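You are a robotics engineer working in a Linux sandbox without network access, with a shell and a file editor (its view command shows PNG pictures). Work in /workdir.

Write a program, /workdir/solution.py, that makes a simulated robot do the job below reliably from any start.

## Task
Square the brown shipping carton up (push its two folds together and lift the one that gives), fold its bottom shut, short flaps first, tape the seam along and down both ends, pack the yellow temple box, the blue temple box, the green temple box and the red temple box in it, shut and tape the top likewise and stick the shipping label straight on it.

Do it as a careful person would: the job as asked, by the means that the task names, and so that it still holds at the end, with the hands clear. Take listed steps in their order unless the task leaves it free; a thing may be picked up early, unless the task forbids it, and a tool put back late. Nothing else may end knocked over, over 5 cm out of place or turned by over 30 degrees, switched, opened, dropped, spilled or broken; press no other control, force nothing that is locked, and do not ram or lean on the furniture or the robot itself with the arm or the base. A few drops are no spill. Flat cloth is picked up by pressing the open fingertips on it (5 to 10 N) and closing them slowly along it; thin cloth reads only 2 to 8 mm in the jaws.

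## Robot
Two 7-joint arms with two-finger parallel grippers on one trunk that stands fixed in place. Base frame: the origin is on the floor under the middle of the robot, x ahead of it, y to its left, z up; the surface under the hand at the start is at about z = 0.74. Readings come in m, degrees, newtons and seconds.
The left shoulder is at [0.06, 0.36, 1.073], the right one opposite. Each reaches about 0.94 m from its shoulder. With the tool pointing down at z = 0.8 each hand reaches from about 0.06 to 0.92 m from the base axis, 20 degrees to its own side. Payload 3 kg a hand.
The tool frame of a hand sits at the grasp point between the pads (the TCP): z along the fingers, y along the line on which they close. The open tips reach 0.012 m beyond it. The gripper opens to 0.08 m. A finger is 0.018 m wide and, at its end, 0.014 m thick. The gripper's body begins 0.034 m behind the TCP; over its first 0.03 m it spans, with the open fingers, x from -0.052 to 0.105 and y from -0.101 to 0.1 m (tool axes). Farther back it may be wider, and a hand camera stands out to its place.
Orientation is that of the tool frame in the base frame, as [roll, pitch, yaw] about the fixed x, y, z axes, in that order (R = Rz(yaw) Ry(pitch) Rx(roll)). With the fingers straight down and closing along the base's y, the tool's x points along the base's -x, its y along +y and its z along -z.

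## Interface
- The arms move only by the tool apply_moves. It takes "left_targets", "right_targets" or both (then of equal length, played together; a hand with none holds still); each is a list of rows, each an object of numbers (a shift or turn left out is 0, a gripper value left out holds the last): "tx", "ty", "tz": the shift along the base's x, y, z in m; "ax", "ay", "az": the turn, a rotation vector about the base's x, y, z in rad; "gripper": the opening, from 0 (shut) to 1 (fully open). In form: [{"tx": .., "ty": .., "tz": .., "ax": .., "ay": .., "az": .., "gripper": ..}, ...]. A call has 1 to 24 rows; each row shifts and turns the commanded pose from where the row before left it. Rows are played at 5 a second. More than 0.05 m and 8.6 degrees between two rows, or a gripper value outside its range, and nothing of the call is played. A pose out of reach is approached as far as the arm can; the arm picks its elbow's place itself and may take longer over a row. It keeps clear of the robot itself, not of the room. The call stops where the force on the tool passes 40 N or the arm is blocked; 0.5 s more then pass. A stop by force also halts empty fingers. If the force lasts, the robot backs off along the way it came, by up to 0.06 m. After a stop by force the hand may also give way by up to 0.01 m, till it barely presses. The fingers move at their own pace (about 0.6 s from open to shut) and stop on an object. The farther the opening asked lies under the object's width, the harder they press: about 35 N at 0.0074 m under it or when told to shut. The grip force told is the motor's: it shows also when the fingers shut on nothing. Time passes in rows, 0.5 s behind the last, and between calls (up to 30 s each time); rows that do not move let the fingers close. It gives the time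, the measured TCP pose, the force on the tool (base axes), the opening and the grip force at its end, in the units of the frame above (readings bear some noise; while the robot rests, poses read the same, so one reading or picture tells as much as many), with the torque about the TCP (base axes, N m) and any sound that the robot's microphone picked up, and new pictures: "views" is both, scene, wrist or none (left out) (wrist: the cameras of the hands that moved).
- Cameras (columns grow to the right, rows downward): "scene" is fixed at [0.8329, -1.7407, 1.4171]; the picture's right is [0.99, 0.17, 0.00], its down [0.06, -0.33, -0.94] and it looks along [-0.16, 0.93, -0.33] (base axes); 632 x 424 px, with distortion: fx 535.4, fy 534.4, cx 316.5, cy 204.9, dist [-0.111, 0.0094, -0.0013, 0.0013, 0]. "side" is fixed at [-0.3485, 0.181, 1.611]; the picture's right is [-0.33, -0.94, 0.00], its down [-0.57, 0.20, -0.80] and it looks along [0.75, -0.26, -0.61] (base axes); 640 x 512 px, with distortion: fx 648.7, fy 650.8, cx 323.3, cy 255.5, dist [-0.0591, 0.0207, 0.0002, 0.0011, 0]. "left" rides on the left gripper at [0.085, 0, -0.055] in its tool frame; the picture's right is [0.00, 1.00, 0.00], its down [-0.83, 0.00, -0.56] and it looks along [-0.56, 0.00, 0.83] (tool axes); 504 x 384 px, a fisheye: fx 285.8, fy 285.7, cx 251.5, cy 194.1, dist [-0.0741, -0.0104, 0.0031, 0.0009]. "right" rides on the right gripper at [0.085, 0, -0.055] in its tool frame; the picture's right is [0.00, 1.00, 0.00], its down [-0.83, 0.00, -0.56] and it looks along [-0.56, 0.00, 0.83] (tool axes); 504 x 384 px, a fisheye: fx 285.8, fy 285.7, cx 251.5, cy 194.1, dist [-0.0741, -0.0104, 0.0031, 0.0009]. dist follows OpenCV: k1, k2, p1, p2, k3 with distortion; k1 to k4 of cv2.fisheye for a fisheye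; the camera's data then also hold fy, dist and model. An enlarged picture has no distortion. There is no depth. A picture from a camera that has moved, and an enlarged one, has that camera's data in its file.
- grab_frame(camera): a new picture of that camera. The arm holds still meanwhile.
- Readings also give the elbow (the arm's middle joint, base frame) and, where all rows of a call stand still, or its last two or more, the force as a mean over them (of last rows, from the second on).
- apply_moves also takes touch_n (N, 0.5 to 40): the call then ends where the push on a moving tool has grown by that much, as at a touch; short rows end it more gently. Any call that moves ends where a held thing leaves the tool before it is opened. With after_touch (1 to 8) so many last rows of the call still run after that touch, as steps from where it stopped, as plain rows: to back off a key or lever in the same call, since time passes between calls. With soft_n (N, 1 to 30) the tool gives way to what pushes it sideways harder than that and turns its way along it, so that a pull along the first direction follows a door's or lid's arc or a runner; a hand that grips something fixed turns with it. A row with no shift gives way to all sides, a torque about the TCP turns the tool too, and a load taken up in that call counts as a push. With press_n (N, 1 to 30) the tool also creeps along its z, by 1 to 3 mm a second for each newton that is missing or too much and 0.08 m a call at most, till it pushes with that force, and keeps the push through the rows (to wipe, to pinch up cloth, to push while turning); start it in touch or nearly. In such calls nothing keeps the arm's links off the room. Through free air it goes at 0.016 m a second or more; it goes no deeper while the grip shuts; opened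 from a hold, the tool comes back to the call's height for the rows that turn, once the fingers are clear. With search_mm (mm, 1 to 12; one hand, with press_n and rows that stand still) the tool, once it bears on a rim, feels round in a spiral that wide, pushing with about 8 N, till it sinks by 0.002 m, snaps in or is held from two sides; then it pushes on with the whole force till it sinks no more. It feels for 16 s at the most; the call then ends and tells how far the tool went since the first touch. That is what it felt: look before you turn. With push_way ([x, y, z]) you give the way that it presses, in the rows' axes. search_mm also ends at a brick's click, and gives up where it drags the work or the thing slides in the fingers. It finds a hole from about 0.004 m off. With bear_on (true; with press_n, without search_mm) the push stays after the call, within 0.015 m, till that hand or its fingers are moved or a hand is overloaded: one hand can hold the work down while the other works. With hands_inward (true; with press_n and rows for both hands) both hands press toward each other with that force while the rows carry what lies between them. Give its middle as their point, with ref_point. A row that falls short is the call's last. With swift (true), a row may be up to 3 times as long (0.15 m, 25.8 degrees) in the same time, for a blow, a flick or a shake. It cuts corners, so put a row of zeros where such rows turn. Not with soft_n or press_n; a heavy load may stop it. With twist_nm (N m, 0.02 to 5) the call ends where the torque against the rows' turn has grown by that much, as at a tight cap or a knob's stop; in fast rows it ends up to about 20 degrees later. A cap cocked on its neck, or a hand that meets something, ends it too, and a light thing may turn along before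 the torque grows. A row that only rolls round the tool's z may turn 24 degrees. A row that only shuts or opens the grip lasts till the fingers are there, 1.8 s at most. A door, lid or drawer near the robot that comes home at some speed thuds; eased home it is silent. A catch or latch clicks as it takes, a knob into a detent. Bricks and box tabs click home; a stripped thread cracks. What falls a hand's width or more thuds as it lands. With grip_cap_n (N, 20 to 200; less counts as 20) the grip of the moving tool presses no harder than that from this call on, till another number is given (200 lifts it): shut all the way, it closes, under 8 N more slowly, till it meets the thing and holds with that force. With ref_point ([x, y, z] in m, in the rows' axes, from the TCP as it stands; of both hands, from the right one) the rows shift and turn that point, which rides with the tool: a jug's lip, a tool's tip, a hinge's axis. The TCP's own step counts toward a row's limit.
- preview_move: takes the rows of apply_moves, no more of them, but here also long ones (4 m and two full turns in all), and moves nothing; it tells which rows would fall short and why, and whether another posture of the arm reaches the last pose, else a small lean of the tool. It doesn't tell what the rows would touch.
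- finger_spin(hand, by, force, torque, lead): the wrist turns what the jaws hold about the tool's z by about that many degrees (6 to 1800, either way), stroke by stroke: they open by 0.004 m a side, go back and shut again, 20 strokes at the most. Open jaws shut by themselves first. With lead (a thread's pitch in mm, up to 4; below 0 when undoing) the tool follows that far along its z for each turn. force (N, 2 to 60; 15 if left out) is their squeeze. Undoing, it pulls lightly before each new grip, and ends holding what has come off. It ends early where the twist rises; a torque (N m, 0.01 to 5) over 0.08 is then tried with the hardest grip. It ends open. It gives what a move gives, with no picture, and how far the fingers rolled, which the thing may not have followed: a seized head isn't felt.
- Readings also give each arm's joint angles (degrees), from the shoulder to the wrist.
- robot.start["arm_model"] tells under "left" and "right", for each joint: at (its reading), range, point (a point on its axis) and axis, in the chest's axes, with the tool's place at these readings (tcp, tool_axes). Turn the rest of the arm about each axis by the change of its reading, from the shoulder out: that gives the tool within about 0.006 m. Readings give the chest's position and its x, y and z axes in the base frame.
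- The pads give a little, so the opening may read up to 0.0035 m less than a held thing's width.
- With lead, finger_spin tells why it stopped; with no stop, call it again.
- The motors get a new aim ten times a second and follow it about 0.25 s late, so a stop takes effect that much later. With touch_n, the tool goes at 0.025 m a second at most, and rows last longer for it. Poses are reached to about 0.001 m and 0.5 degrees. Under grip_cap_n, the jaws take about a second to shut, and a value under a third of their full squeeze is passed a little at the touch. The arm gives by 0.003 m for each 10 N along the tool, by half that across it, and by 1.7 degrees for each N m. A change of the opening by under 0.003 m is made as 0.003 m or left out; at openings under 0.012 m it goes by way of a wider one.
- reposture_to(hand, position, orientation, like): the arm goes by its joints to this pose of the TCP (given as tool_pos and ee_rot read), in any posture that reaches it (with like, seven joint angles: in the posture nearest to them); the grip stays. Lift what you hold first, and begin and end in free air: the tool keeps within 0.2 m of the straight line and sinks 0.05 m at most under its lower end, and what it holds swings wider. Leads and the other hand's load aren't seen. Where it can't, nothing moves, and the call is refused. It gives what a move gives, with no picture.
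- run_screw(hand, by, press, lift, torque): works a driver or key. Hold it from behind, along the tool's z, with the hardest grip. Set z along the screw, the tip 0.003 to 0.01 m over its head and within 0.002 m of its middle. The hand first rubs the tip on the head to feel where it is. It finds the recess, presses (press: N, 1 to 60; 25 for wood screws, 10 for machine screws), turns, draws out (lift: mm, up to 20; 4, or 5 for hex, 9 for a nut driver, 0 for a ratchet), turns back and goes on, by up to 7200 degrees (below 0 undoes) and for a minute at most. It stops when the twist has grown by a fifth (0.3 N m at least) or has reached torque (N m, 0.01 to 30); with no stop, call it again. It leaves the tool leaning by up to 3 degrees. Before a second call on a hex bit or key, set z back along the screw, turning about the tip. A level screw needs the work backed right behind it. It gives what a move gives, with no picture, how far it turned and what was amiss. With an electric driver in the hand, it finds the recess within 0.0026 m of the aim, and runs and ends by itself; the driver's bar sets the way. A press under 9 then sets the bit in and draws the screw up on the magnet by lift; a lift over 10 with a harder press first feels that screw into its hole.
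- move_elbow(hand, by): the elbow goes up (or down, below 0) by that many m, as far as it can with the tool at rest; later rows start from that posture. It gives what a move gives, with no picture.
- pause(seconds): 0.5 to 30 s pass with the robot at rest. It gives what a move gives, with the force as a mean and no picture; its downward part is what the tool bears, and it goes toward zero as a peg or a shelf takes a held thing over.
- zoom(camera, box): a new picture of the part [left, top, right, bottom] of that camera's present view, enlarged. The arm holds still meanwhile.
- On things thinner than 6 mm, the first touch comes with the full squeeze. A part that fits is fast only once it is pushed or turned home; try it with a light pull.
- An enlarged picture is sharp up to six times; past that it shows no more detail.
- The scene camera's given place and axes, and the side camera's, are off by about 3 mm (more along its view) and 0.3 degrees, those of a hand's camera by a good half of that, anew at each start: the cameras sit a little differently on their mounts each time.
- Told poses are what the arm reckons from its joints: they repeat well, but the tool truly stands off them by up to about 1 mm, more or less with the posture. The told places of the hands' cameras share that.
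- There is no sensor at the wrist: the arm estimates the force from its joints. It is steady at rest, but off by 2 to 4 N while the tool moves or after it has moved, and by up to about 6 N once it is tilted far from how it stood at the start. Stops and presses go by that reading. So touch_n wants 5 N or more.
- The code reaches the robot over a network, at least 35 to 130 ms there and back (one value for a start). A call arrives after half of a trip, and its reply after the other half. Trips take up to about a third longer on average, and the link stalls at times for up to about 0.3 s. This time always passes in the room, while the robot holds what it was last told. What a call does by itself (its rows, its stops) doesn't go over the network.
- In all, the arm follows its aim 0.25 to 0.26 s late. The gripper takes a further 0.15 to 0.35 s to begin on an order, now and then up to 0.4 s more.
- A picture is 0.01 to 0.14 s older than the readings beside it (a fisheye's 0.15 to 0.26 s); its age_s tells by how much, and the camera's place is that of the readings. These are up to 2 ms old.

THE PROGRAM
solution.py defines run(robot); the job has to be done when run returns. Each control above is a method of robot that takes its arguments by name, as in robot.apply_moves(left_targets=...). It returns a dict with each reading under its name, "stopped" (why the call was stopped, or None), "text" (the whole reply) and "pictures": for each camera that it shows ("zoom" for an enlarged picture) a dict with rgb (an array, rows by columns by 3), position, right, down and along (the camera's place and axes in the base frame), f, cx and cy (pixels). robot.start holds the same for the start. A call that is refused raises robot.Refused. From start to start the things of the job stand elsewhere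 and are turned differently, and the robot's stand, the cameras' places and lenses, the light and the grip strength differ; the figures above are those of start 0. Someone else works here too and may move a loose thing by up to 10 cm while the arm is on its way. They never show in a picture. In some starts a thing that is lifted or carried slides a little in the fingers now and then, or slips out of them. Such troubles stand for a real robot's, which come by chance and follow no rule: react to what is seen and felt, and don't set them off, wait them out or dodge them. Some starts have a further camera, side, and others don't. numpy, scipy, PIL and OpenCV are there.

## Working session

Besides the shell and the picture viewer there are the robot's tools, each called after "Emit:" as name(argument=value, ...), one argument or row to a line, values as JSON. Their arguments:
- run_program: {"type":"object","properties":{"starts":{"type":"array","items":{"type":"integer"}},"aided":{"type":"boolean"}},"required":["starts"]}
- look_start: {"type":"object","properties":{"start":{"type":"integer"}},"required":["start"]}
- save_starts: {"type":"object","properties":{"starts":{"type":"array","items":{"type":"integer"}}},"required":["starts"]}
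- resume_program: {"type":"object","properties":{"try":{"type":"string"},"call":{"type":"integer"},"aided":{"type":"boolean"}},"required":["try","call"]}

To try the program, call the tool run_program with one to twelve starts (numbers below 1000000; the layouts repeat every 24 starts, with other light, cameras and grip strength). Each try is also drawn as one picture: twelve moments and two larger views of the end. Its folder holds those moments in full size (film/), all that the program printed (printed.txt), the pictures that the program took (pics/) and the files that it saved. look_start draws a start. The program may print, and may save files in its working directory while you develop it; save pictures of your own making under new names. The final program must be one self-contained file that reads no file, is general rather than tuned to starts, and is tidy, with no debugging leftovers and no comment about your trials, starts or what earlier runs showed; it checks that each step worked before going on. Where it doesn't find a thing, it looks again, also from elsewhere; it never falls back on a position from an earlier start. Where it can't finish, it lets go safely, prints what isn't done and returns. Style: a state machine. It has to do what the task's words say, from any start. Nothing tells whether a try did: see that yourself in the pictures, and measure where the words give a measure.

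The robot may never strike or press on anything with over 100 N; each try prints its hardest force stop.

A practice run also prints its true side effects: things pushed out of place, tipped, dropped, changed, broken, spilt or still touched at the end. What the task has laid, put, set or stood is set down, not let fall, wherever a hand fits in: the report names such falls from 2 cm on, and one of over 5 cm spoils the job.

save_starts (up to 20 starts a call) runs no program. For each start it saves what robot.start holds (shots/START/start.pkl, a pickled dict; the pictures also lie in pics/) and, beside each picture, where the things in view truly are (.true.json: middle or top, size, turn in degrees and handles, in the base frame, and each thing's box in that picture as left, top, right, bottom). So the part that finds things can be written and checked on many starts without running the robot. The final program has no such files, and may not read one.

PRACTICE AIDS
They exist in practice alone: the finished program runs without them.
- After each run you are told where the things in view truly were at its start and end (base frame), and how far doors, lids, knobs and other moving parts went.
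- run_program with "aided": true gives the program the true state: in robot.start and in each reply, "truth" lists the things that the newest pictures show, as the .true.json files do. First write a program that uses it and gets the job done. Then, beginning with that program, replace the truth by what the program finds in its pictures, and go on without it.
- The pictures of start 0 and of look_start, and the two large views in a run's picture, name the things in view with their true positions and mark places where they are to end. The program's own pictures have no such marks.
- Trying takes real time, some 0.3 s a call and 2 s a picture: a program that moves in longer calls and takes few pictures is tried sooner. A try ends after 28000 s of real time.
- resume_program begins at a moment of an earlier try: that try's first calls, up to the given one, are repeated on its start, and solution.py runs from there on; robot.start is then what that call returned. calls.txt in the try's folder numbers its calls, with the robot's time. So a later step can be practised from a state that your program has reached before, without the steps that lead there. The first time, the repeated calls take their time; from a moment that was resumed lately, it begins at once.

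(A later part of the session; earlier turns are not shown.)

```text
truly, parts that move: brown shipping carton front bottom flap turns from 90 (shut) to 0 (open) degrees: 0 at the start, -1.5 to 90.3 on the way, 90 at the end; brown shipping carton left bottom flap turns from 90 (shut) to 0 (open) degrees: 0 at the start, -0.3 to 129.4 on the way, 89.7 at the end; brown shipping carton back bottom flap turns from 90 (shut) to 0 (open) degrees: 0 at the start, -5 to 90.3 on the way, 90 at the end; brown shipping carton right bottom flap turns from 90 (shut) to 0 (open) degrees: -0 at the start, -0.3 to 131.6 on the way, 89.7 at the end; brown shipping carton left wall turns from 90 (shut) to 0 (open) degrees: 2 at the start, 2 to 132.1 on the way, 87.9 at the end; brown shipping carton back wall turns from 90 (shut) to 0 (open) degrees: 178 at the start, 47.9 to 178 on the way, 92.1 at the end; brown shipping carton left top flap turns from 90 (shut) to 0 (open) degrees: 0 at the start, -0.6 to 132.6 on the way, 89.9 at the end; brown shipping carton right wall turns from 90 (shut) to 0 (open) degrees: 2 at the start, 2 to 132.1 on the way, 87.9 at the end
The carton is packed, taped and labelled.

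start 258: the program ran to its end; ended at 1070 s after 520 calls; force stops 1, the hardest at 40 N; side effects: none; picture: runs/120_start258/film.png
truly, at the start (base frame, m): brown shipping carton middle [0.645, -0.168, 0.742], turned -45.0 degrees; yellow temple box middle [0.449, -0.107, 0.757], turned 76.0 degrees; brown shipping carton inside top [0.613, -0.2, 0.828], turned -45.0 degrees; blue temple box middle [0.401, -0.038, 0.757], turned 43.0 degrees; green temple box middle [0.583, 0.025, 0.757], turned 37.0 degrees; red temple box middle [0.465, 0.081, 0.757], turned 47.0 degrees; shipping label middle [0.634, 0.139, 0.815], turned -45.0 degrees; label feeder middle [0.653, 0.158, 0.777], turned -45.0 degrees; brown shipping carton left bottom flap middle [0.556, -0.207, 0.749], turned to 0.0 degrees (shut 90.0, open 0.0); brown shipping carton front bottom flap middle [0.578, -0.235, 0.742], turned to 0.0 degrees (shut 90.0, open 0.0); brown shipping carton left wall middle [0.62, -0.144, 0.749], turned to 2.0 degrees (shut 90.0, open 0.0); brown shipping carton left top flap middle [0.684, -0.08, 0.749], turned to 0.0 degrees (shut 90.0, open 0.0); brown shipping carton back bottom flap middle [0.699, -0.355, 0.752], turned to 0.0 degrees (shut 90.0, open 0.0); brown shipping carton front top flap middle [0.711, -0.102, 0.742], turned to 0.0 degrees (shut 90.0, open 0.0); brown shipping carton right bottom flap middle [0.726, -0.377, 0.745], turned to -0.0 degrees (shut 90.0, open 0.0); carton leaflet middle [0.902, -0.046, 0.888], turned -45.0 degrees
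truly, at the end (base frame, m): brown shipping carton middle [0.693, -0.185, 0.792], turned -60.0 degrees; yellow temple box middle [0.587, -0.14, 0.764], turned 31.0 degrees; brown shipping carton inside top [0.618, -0.229, 0.748], turned -60.0 degrees; blue temple box middle [0.682, -0.306, 0.764], turned 30.0 degrees; green temple box middle [0.661, -0.269, 0.764], turned -150.0 degrees; red temple box middle [0.63, -0.21, 0.762], turned 30.0 degrees; shipping label middle [0.662, -0.223, 0.845], turned 30.0 degrees; brown shipping carton back top flap middle [0.583, -0.255, 0.843], turned to 90.0 degrees (shut 90.0, open 0.0); brown shipping carton right top flap middle [0.658, -0.299, 0.839], turned to 89.9 degrees (shut 90.0, open 0.0); brown shipping carton back wall middle [0.546, -0.277, 0.792], turned to 91.8 degrees (shut 90.0, open 0.0); brown shipping carton right wall middle [0.681, -0.336, 0.792], turned to 88.2 degrees (shut 90.0, open 0.0); brown shipping carton front top flap middle [0.656, -0.207, 0.843], turned to 90.2 degrees (shut 90.0, open 0.0); brown shipping carton left top flap middle [0.581, -0.162, 0.839], turned to 89.9 degrees (shut 90.0, open 0.0)
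truly, parts that move: brown shipping carton left bottom flap turns from 90 (shut) to 0 (open) degrees: 0 at the start, -0.2 to 130.5 on the way, 89.7 at the end; brown shipping carton front bottom flap turns from 90 (shut) to 0 (open) degrees: 0 at the start, -1.5 to 90.3 on the way, 90 at the end; brown shipping carton left wall turns from 90 (shut) to 0 (open) degrees: 2 at the start, 2 to 130.8 on the way, 88.2 at the end; brown shipping carton left top flap turns from 90 (shut) to 0 (open) degrees: 0 at the start, -0.6 to 133.7 on the way, 89.9 at the end; brown shipping carton back bottom flap turns from 90 (shut) to 0 (open) degrees: 0 at the start, -5.2 to 90.3 on the way, 90 at the end; brown shipping carton front top flap turns from 90 (shut) to 0 (open) degrees: 0 at the start, -3 to 90.4 on the way, 90.2 at the end; brown shipping carton right bottom flap turns from 90 (shut) to 0 (open) degrees: -0 at the start, -0 to 131.2 on the way, 89.7 at the end; brown shipping carton right wall turns from 90 (shut) to 0 (open) degrees: 2 at the start, 2 to 130.8 on the way, 88.2 at the end
fold_long_flaps: stopped in row 8 (right hand): the force on the tool passed its limit at 40 N (the readings are from after the stop); the commanded pose is now the measured one
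The carton is packed, taped and labelled.

start 259: the program ran to its end; ended at 1043 s after 499 calls; force stops 0; side effects: none; picture: runs/120_start259/film.png
truly, at the start (base frame, m): brown shipping carton middle [0.645, -0.168, 0.742], turned -45.0 degrees; yellow temple box middle [0.457, -0.094, 0.757], turned 47.0 degrees; brown shipping carton inside top [0.613, -0.2, 0.828], turned -45.0 degrees; blue temple box middle [0.366, -0.04, 0.757], turned -133.0 degrees; green temple box middle [0.564, 0.012, 0.757], turned 46.0 degrees; red temple box middle [0.477, 0.099, 0.757], turned -122.0 degrees; shipping label middle [0.634, 0.139, 0.815], turned -45.0 degrees; brown shipping carton back bottom flap middle [0.699, -0.355, 0.752], turned to 0.0 degrees (shut 90.0, open 0.0); brown shipping carton front bottom flap middle [0.578, -0.235, 0.742], turned to 0.0 degrees (shut 90.0, open 0.0); brown shipping carton left bottom flap middle [0.556, -0.207, 0.749], turned to 0.0 degrees (shut 90.0, open 0.0); brown shipping carton back wall middle [0.765, -0.289, 0.752], turned to 178.0 degrees (shut 90.0, open 0.0); brown shipping carton right bottom flap middle [0.726, -0.377, 0.745], turned to -0.0 degrees (shut 90.0, open 0.0); brown shipping carton left wall middle [0.62, -0.144, 0.749], turned to 2.0 degrees (shut 90.0, open 0.0); brown shipping carton right wall middle [0.79, -0.314, 0.745], turned to 2.0 degrees (shut 90.0, open 0.0); label feeder middle [0.653, 0.158, 0.777], turned -45.0 degrees; brown shipping carton back top flap middle [0.831, -0.222, 0.752], turned to 0.0 degrees (shut 90.0, open 0.0)
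truly, at the end (base frame, m): brown shipping carton middle [0.698, -0.178, 0.792], turned -60.0 degrees; yellow temple box middle [0.587, -0.134, 0.764], turned 35.0 degrees; brown shipping carton inside top [0.623, -0.221, 0.748], turned -60.0 degrees; blue temple box middle [0.685, -0.298, 0.764], turned -152.0 degrees; green temple box middle [0.611, -0.169, 0.764], turned 35.0 degrees; red temple box middle [0.647, -0.231, 0.762], turned -148.0 degrees; shipping label middle [0.67, -0.218, 0.845], turned 30.0 degrees; brown shipping carton back top flap middle [0.588, -0.248, 0.843], turned to 90.0 degrees (shut 90.0, open 0.0); brown shipping carton right top flap middle [0.662, -0.293, 0.839], turned to 89.9 degrees (shut 90.0, open 0.0); brown shipping carton back wall middle [0.551, -0.27, 0.792], turned to 92.3 degrees (shut 90.0, open 0.0); brown shipping carton right wall middle [0.685, -0.33, 0.792], turned to 87.7 degrees (shut 90.0, open 0.0); brown shipping carton front top flap middle [0.661, -0.199, 0.843], turned to 90.1 degrees (shut 90.0, open 0.0)
truly, parts that move: brown shipping carton back bottom flap turns from 90 (shut) to 0 (open) degrees: 0 at the start, -5 to 90.3 on the way, 90 at the end; brown shipping carton front bottom flap turns from 90 (shut) to 0 (open) degrees: 0 at the start, -1.5 to 90.3 on the way, 90 at the end; brown shipping carton left bottom flap turns from 90 (shut) to 0 (open) degrees: 0 at the start, -0.2 to 132.3 on the way, 89.7 at the end; brown shipping carton back wall turns from 90 (shut) to 0 (open) degrees: 178 at the start, 48.5 to 178 on the way, 92.3 at the end; brown shipping carton right bottom flap turns from 90 (shut) to 0 (open) degrees: -0 at the start, -0 to 129.4 on the way, 89.7 at the end; brown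 shipping carton left wall turns from 90 (shut) to 0 (open) degrees: 2 at the start, 2 to 131.5 on the way, 87.7 at the end; brown shipping carton right wall turns from 90 (shut) to 0 (open) degrees: 2 at the start, 2 to 131.5 on the way, 87.7 at the end; brown shipping carton back top flap turns from 90 (shut) to 0 (open) degrees: 0 at the start, -0.4 to 90.3 on the way, 90 at the end
The carton is packed, taped and labelled.

start 260: the program ran to its end; ended at 670 s after 330 calls; force stops 0; side effects: none; picture: runs/120_start260/film.png
truly, at the start (base frame, m): brown shipping carton middle [0.624, -0.3, 0.742], turned -30.0 degrees; yellow temple box middle [0.453, -0.145, 0.757], turned -146.0 degrees; brown shipping carton inside top [0.602, -0.339, 0.828], turned -30.0 degrees; blue temple box middle [0.495, 0.017, 0.757], turned 143.0 degrees; green temple box middle [0.58, -0.048, 0.757], turned 44.0 degrees; red temple box middle [0.378, -0.081, 0.757], turned -138.0 degrees; shipping label middle [0.618, 0.087, 0.815], turned -30.0 degrees; label feeder middle [0.63, 0.11, 0.777], turned -30.0 degrees; brown shipping carton left bottom flap middle [0.549, -0.361, 0.749], turned to 0.0 degrees (shut 90.0, open 0.0); brown shipping carton front bottom flap middle [0.578, -0.382, 0.742], turned to 0.0 degrees (shut 90.0, open 0.0); brown shipping carton left wall middle [0.594, -0.283, 0.749], turned to 2.0 degrees (shut 90.0, open 0.0); brown shipping carton back bottom flap middle [0.725, -0.466, 0.752], turned to 0.0 degrees (shut 90.0, open 0.0); brown shipping carton right bottom flap middle [0.758, -0.48, 0.745], turned to -0.0 degrees (shut 90.0, open 0.0); brown shipping carton back wall middle [0.772, -0.385, 0.752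], turned to 178.0 degrees (shut 90.0, open 0.0); carton leaflet middle [0.853, -0.115, 0.888], turned -49.0 degrees; brown shipping carton left top flap middle [0.639, -0.205, 0.749], turned to 0.0 degrees (shut 90.0, open 0.0)
truly, at the end (base frame, m): brown shipping carton middle [0.757, -0.323, 0.792], turned -79.0 degrees; yellow temple box middle [0.453, -0.145, 0.757], turned -146.0 degrees; brown shipping carton inside top [0.672, -0.341, 0.748], turned -79.0 degrees; blue temple box middle [0.495, 0.017, 0.757], turned 143.0 degrees; green temple box middle [0.58, -0.048, 0.757], turned 44.0 degrees; red temple box middle [0.378, -0.081, 0.757], turned -138.0 degrees; shipping label middle [0.618, 0.087, 0.815], turned -30.0 degrees; brown shipping carton back top flap middle [0.589, -0.364, 0.886], turned to 1.1 degrees (shut 90.0, open 0.0); brown shipping carton right top flap middle [0.697, -0.462, 0.882], turned to 0.8 degrees (shut 90.0, open 0.0); brown shipping carton back wall middle [0.589, -0.364, 0.792], turned to 92.1 degrees (shut 90.0, open 0.0); brown shipping carton right wall middle [0.697, -0.463, 0.792], turned to 87.9 degrees (shut 90.0, open 0.0); brown shipping carton front top flap middle [0.757, -0.324, 0.886], turned to 0.9 degrees (shut 90.0, open 0.0); brown shipping carton left top flap middle [0.648, -0.223, 0.882], turned to -1.0 degrees (shut 90.0, open 0.0); brown shipping carton back bottom flap middle [0.631, -0.355, 0.742], turned to 90.0 degrees (shut 90.0, open 0.0); brown shipping carton right bottom flap middle [0.687, -0.421, 0.746], turned to 89.8 degrees (shut 90.0, open 0.0)
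truly, parts that move: brown shipping carton left bottom flap turns from 90 (shut) to 0 (open) degrees: 0 at the start, -0.4 to 130.6 on the way, 89.8 at the end; brown shipping carton front bottom flap turns from 90 (shut) to 0 (open) degrees: 0 at the start, -1.5 to 90.3 on the way, 90.1 at the end; brown shipping carton left wall turns from 90 (shut) to 0 (open) degrees: 2 at the start, 2 to 135 on the way, 87.9 at the end; brown shipping carton back bottom flap turns from 90 (shut) to 0 (open) degrees: 0 at the start, -8 to 90.3 on the way, 90 at the end; brown shipping carton right bottom flap turns from 90 (shut) to 0 (open) degrees: -0 at the start, -0.2 to 131.7 on the way, 89.8 at the end; brown shipping carton back wall turns from 90 (shut) to 0 (open) degrees: 178 at the start, 45 to 178 on the way, 92.1 at the end; brown shipping carton left top flap turns from 90 (shut) to 0 (open) degrees: 0 at the start, -1.2 to 0 on the way, -1 at the end; brown shipping carton right wall turns from 90 (shut) to 0 (open) degrees: 2 at the start, 2 to 135 on the way, 87.9 at the end
pick_box: the yellow box can't be seen
pick_box: the yellow box can't be seen
pick_box: the yellow box can't be seen
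pick_box: the yellow box can't be seen
pick_box: the yellow box can't be seen
pick_box: the yellow box can't be seen
pick_box: the yellow box can't be seen
pick_box: the yellow box can't be seen
pick_box: the yellow box can't be seen
Not done: pack the boxes; fold its top; tape its top; put the tape gun back; stick the label on straight

start 261: the program ran to its end; ended at 1062 s after 514 calls; force stops 0; side effects: none; picture: runs/120_start261/film.png
truly, at the start (base frame, m): brown shipping carton middle [0.645, -0.168, 0.742], turned -45.0 degrees; yellow temple box middle [0.457, -0.094, 0.757], turned 47.0 degrees; brown shipping carton inside top [0.613, -0.2, 0.828], turned -45.0 degrees; blue temple box middle [0.395, -0.018, 0.757], turned 134.0 degrees; green temple box middle [0.572, -0.018, 0.757], turned 57.0 degrees; red temple box middle [0.47, 0.049, 0.757], turned -51.0 degrees; shipping label middle [0.634, 0.139, 0.815], turned -45.0 degrees; brown shipping carton left bottom flap middle [0.556, -0.207, 0.749], turned to 0.0 degrees (shut 90.0, open 0.0); label feeder middle [0.653, 0.158, 0.777], turned -45.0 degrees; brown shipping carton front bottom flap middle [0.578, -0.235, 0.742], turned to 0.0 degrees (shut 90.0, open 0.0); brown shipping carton left wall middle [0.62, -0.144, 0.749], turned to 2.0 degrees (shut 90.0, open 0.0); brown shipping carton back bottom flap middle [0.699, -0.355, 0.752], turned to 0.0 degrees (shut 90.0, open 0.0); brown shipping carton right bottom flap middle [0.726, -0.377, 0.745], turned to -0.0 degrees (shut 90.0, open 0.0); brown shipping carton back wall middle [0.765, -0.289, 0.752], turned to 178.0 degrees (shut 90.0, open 0.0); brown shipping carton left top flap middle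 [0.684, -0.08, 0.749], turned to 0.0 degrees (shut 90.0, open 0.0); brown shipping carton right wall middle [0.79, -0.314, 0.745], turned to 2.0 degrees (shut 90.0, open 0.0)
truly, at the end (base frame, m): brown shipping carton middle [0.697, -0.183, 0.792], turned -60.0 degrees; yellow temple box middle [0.587, -0.137, 0.764], turned 34.0 degrees; brown shipping carton inside top [0.622, -0.226, 0.748], turned -60.0 degrees; blue temple box middle [0.684, -0.303, 0.764], turned 30.0 degrees; green temple box middle [0.612, -0.171, 0.764], turned 34.0 degrees; red temple box middle [0.647, -0.234, 0.762], turned -148.0 degrees; shipping label middle [0.668, -0.223, 0.845], turned 30.0 degrees; brown shipping carton back top flap middle [0.587, -0.253, 0.843], turned to 90.0 degrees (shut 90.0, open 0.0); brown shipping carton right top flap middle [0.661, -0.297, 0.839], turned to 89.9 degrees (shut 90.0, open 0.0); brown shipping carton back wall middle [0.549, -0.274, 0.792], turned to 91.8 degrees (shut 90.0, open 0.0); brown shipping carton right wall middle [0.684, -0.334, 0.792], turned to 88.2 degrees (shut 90.0, open 0.0); brown shipping carton front top flap middle [0.659, -0.204, 0.843], turned to 90.2 degrees (shut 90.0, open 0.0); brown shipping carton left top flap middle [0.585, -0.16, 0.839], turned to 89.9 degrees (shut 90.0, open 0.0)
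truly, parts that move: brown shipping carton left bottom flap turns from 90 (shut) to 0 (open) degrees: 0 at the start, -0.2 to 131.1 on the way, 89.7 at the end; brown shipping carton front bottom flap turns from 90 (shut) to 0 (open) degrees: 0 at the start, -1.5 to 90.3 on the way, 90 at the end; brown shipping carton left wall turns from 90 (shut) to 0 (open) degrees: 2 at the start, 2 to 131.8 on the way, 88.2 at the end; brown shipping carton back bottom flap turns from 90 (shut) to 0 (open) degrees: 0 at the start, -5.3 to 90.3 on the way, 90 at the end; brown shipping carton right bottom flap turns from 90 (shut) to 0 (open) degrees: -0 at the start, -0 to 130.9 on the way, 89.7 at the end; brown shipping carton back wall turns from 90 (shut) to 0 (open) degrees: 178 at the start, 48.2 to 178 on the way, 91.8 at the end; brown shipping carton left top flap turns from 90 (shut) to 0 (open) degrees: 0 at the start, -0.9 to 131.5 on the way, 89.9 at the end; brown shipping carton right wall turns from 90 (shut) to 0 (open) degrees: 2 at the start, 2 to 131.8 on the way, 88.2 at the end
pick_box: a finger meets something at the yellow box
The carton is packed, taped and labelled.

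start 262: the program ran to its end; ended at 1054 s after 517 calls; force stops 0; side effects: none; picture: runs/120_start262/film.png
truly, at the start (base frame, m): brown shipping carton middle [0.603, -0.212, 0.742], turned -47.0 degrees; yellow temple box middle [0.454, -0.101, 0.757], turned 38.0 degrees; brown shipping carton inside top [0.571, -0.242, 0.828], turned -47.0 degrees; blue temple box middle [0.399, -0.018, 0.757], turned 40.0 degrees; green temple box middle [0.547, 0.002, 0.757], turned -154.0 degrees; red temple box middle [0.52, 0.086, 0.757], turned -131.0 degrees; shipping label middle [0.638, 0.157, 0.815], turned -31.0 degrees; brown shipping carton left bottom flap middle [0.514, -0.248, 0.749], turned to 0.0 degrees (shut 90.0, open 0.0); brown shipping carton front bottom flap middle [0.535, -0.276, 0.742], turned to 0.0 degrees (shut 90.0, open 0.0); label feeder middle [0.651, 0.179, 0.777], turned -31.0 degrees; brown shipping carton left wall middle [0.579, -0.186, 0.749], turned to 2.0 degrees (shut 90.0, open 0.0); brown shipping carton back bottom flap middle [0.652, -0.4, 0.752], turned to 0.0 degrees (shut 90.0, open 0.0); brown shipping carton back wall middle [0.72, -0.335, 0.752], turned to 178.0 degrees (shut 90.0, open 0.0); brown shipping carton right bottom flap middle [0.679, -0.422, 0.745], turned to -0.0 degrees (shut 90.0, open 0.0); brown shipping carton left top flap middle [0.644, -0.124, 0.749], turned to 0.0 degrees (shut 90.0, open 0.0); carton leaflet middle [0.881, -0.034, 0.888], turned -41.0 degrees
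truly, at the end (base frame, m): brown shipping carton middle [0.695, -0.181, 0.792], turned -59.0 degrees; yellow temple box middle [0.584, -0.137, 0.764], turned -145.0 degrees; brown shipping carton inside top [0.621, -0.225, 0.748], turned -59.0 degrees; blue temple box middle [0.685, -0.299, 0.764], turned 30.0 degrees; green temple box middle [0.607, -0.173, 0.764], turned -145.0 degrees; red temple box middle [0.645, -0.228, 0.762], turned 31.0 degrees; shipping label middle [0.664, -0.219, 0.845], turned 29.0 degrees; brown shipping carton back top flap middle [0.586, -0.252, 0.843], turned to 90.0 degrees (shut 90.0, open 0.0); brown shipping carton right top flap middle [0.661, -0.296, 0.839], turned to 89.9 degrees (shut 90.0, open 0.0); brown shipping carton back wall middle [0.549, -0.274, 0.792], turned to 92.1 degrees (shut 90.0, open 0.0); brown shipping carton right wall middle [0.684, -0.332, 0.792], turned to 87.9 degrees (shut 90.0, open 0.0); brown shipping carton front top flap middle [0.658, -0.203, 0.843], turned to 90.2 degrees (shut 90.0, open 0.0); brown shipping carton left top flap middle [0.583, -0.159, 0.839], turned to 89.9 degrees (shut 90.0, open 0.0)
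truly, parts that move: brown shipping carton left bottom flap turns from 90 (shut) to 0 (open) degrees: 0 at the start, -0.3 to 131.8 on the way, 89.7 at the end; brown shipping carton front bottom flap turns from 90 (shut) to 0 (open) degrees: 0 at the start, -1.5 to 90.3 on the way, 90 at the end; brown shipping carton left wall turns from 90 (shut) to 0 (open) degrees: 2 at the start, 2 to 131.2 on the way, 87.9 at the end; brown shipping carton back bottom flap turns from 90 (shut) to 0 (open) degrees: 0 at the start, -5.1 to 90.3 on the way, 90 at the end; brown shipping carton back wall turns from 90 (shut) to 0 (open) degrees: 178 at the start, 48.8 to 178 on the way, 92.1 at the end; brown shipping carton right bottom flap turns from 90 (shut) to 0 (open) degrees: -0 at the start, -0.2 to 130.7 on the way, 89.7 at the end; brown shipping carton left top flap turns from 90 (shut) to 0 (open) degrees: 0 at the start, -0.9 to 131.5 on the way, 89.9 at the end; brown shipping carton right wall turns from 90 (shut) to 0 (open) degrees: 2 at the start, 2 to 131.2 on the way, 87.9 at the end
place_box: stopped in row 4 (right hand): the held thing left the tool; the commanded pose is now the measured one
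The carton is packed, taped and labelled.

start 263: the program ran to its end; ended at 1097 s after 525 calls; force stops 0; side effects: none; picture: runs/120_start263/film.png
truly, at the start (base frame, m): brown shipping carton middle [0.563, -0.256, 0.742], turned -31.0 degrees; yellow temple box middle [0.42, -0.16, 0.757], turned 46.0 degrees; brown shipping carton inside top [0.54, -0.294, 0.828], turned -31.0 degrees; blue temple box middle [0.346, -0.053, 0.757], turned 41.0 degrees; green temple box middle [0.529, -0.051, 0.757], turned 49.0 degrees; red temple box middle [0.47, 0.061, 0.757], turned -21.0 degrees; shipping label middle [0.571, 0.098, 0.815], turned -46.0 degrees; label feeder middle [0.59, 0.116, 0.777], turned -46.0 degrees; brown shipping carton left bottom flap middle [0.487, -0.315, 0.749], turned to 0.0 degrees (shut 90.0, open 0.0); brown shipping carton left wall middle [0.533, -0.238, 0.749], turned to 2.0 degrees (shut 90.0, open 0.0); brown shipping carton front bottom flap middle [0.515, -0.336, 0.742], turned to 0.0 degrees (shut 90.0, open 0.0); brown shipping carton left top flap middle [0.58, -0.161, 0.749], turned to 0.0 degrees (shut 90.0, open 0.0); brown shipping carton front top flap middle [0.612, -0.176, 0.742], turned to 0.0 degrees (shut 90.0, open 0.0); brown shipping carton back bottom flap middle [0.66, -0.424, 0.752], turned to 0.0 degrees (shut 90.0, open 0.0); brown shipping carton back wall middle [0.709, -0.344, 0.752], turned to 178.0 degrees (shut 90.0, open 0.0); carton leaflet middle [0.82, -0.088, 0.888], turned -45.0 degrees
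truly, at the end (base frame, m): brown shipping carton middle [0.659, -0.218, 0.792], turned -60.0 degrees; yellow temple box middle [0.545, -0.172, 0.764], turned 32.0 degrees; brown shipping carton inside top [0.584, -0.261, 0.748], turned -60.0 degrees; blue temple box middle [0.637, -0.332, 0.764], turned 25.0 degrees; green temple box middle [0.572, -0.205, 0.764], turned 32.0 degrees; red temple box middle [0.604, -0.264, 0.76], turned 30.0 degrees; shipping label middle [0.63, -0.254, 0.845], turned 30.0 degrees; brown shipping carton right top flap middle [0.623, -0.333, 0.839], turned to 89.8 degrees (shut 90.0, open 0.0); brown shipping carton back top flap middle [0.549, -0.288, 0.843], turned to 90.0 degrees (shut 90.0, open 0.0); brown shipping carton back wall middle [0.512, -0.31, 0.792], turned to 92.3 degrees (shut 90.0, open 0.0); brown shipping carton right wall middle [0.646, -0.369, 0.792], turned to 87.7 degrees (shut 90.0, open 0.0); brown shipping carton front top flap middle [0.621, -0.239, 0.843], turned to 90.1 degrees (shut 90.0, open 0.0); brown shipping carton left top flap middle [0.547, -0.195, 0.839], turned to 89.8 degrees (shut 90.0, open 0.0); brown shipping carton right bottom flap middle [0.623, -0.333, 0.745], turned to 89.7 degrees (shut 90.0, open 0.0); brown shipping carton back bottom flap middle [0.549, -0.288, 0.742], turned to 90.0 degrees (shut 90.0, open 0.0)
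truly, parts that move: brown shipping carton left bottom flap turns from 90 (shut) to 0 (open) degrees: 0 at the start, -1 to 129.6 on the way, 89.7 at the end; brown shipping carton left wall turns from 90 (shut) to 0 (open) degrees: 2 at the start, 2 to 135 on the way, 87.7 at the end; brown shipping carton front bottom flap turns from 90 (shut) to 0 (open) degrees: 0 at the start, -1.5 to 90.3 on the way, 90 at the end; brown shipping carton left top flap turns from 90 (shut) to 0 (open) degrees: 0 at the start, -0.2 to 130.2 on the way, 89.8 at the end; brown shipping carton front top flap turns from 90 (shut) to 0 (open) degrees: 0 at the start, -7.1 to 90.3 on the way, 90.1 at the end; brown shipping carton back bottom flap turns from 90 (shut) to 0 (open) degrees: 0 at the start, -5.2 to 90.3 on the way, 90 at the end; brown shipping carton back wall turns from 90 (shut) to 0 (open) degrees: 178 at the start, 45 to 178 on the way, 92.3 at the end; brown shipping carton right wall turns from 90 (shut) to 0 (open) degrees: 2 at the start, 2 to 135 on the way, 87.7 at the end
The carton is packed, taped and labelled.
```

```bash
cd /workdir && ls runs/120_start260 && ls runs/120_start260/pics | head -20 && ls runs/120_start260/pics | tail -60 && cat runs/120_start260/printed.txt | tail -40
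```

```text
calls.txt
film
film.png
pics
printed.txt
solution.py
000_left.json
000_left.png
000_right.json
000_right.png
000_scene.json
000_scene.png
000_side.json
000_side.png
002_right.json
002_right.png
003_left.json
003_left.png
006_left.json
006_left.png
007_right.json
007_right.png
023_left.json
023_left.png
024_right.json
024_right.png
304_right.json
304_right.png
306_right.json
306_right.png
308_right.json
308_right.png
310_right.json
310_right.png
313_right.json
313_right.png
315_right.json
315_right.png
319_right.json
319_right.png
321_right.json
321_right.png
323_right.json
323_right.png
325_right.json
325_right.png
328_right.json
328_right.png
330_right.json
330_right.png
334_right.json
334_right.png
336_right.json
336_right.png
338_right.json
338_right.png
340_right.json
340_right.png
343_right.json
343_right.png
345_right.json
345_right.png
349_right.json
349_right.png
351_right.json
351_right.png
353_right.json
353_right.png
355_right.json
355_right.png
357_right.json
357_right.png
359_right.json
359_right.png
364_right.json
364_right.png
366_right.json
366_right.png
368_right.json
368_right.png
370_right.json
370_right.png
372_right.json
372_right.png
374_right.json
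374_right.png
pick_box: the yellow box can't be seen
pick_box: the yellow box can't be seen
pick_box: the yellow box can't be seen
pick_box: the yellow box can't be seen
pick_box: the yellow box can't be seen
pick_box: the yellow box can't be seen
pick_box: the yellow box can't be seen
pick_box: the yellow box can't be seen
pick_box: the yellow box can't be seen
Not done: pack the boxes; fold its top; tape its top; put the tape gun back; stick the label on straight
```

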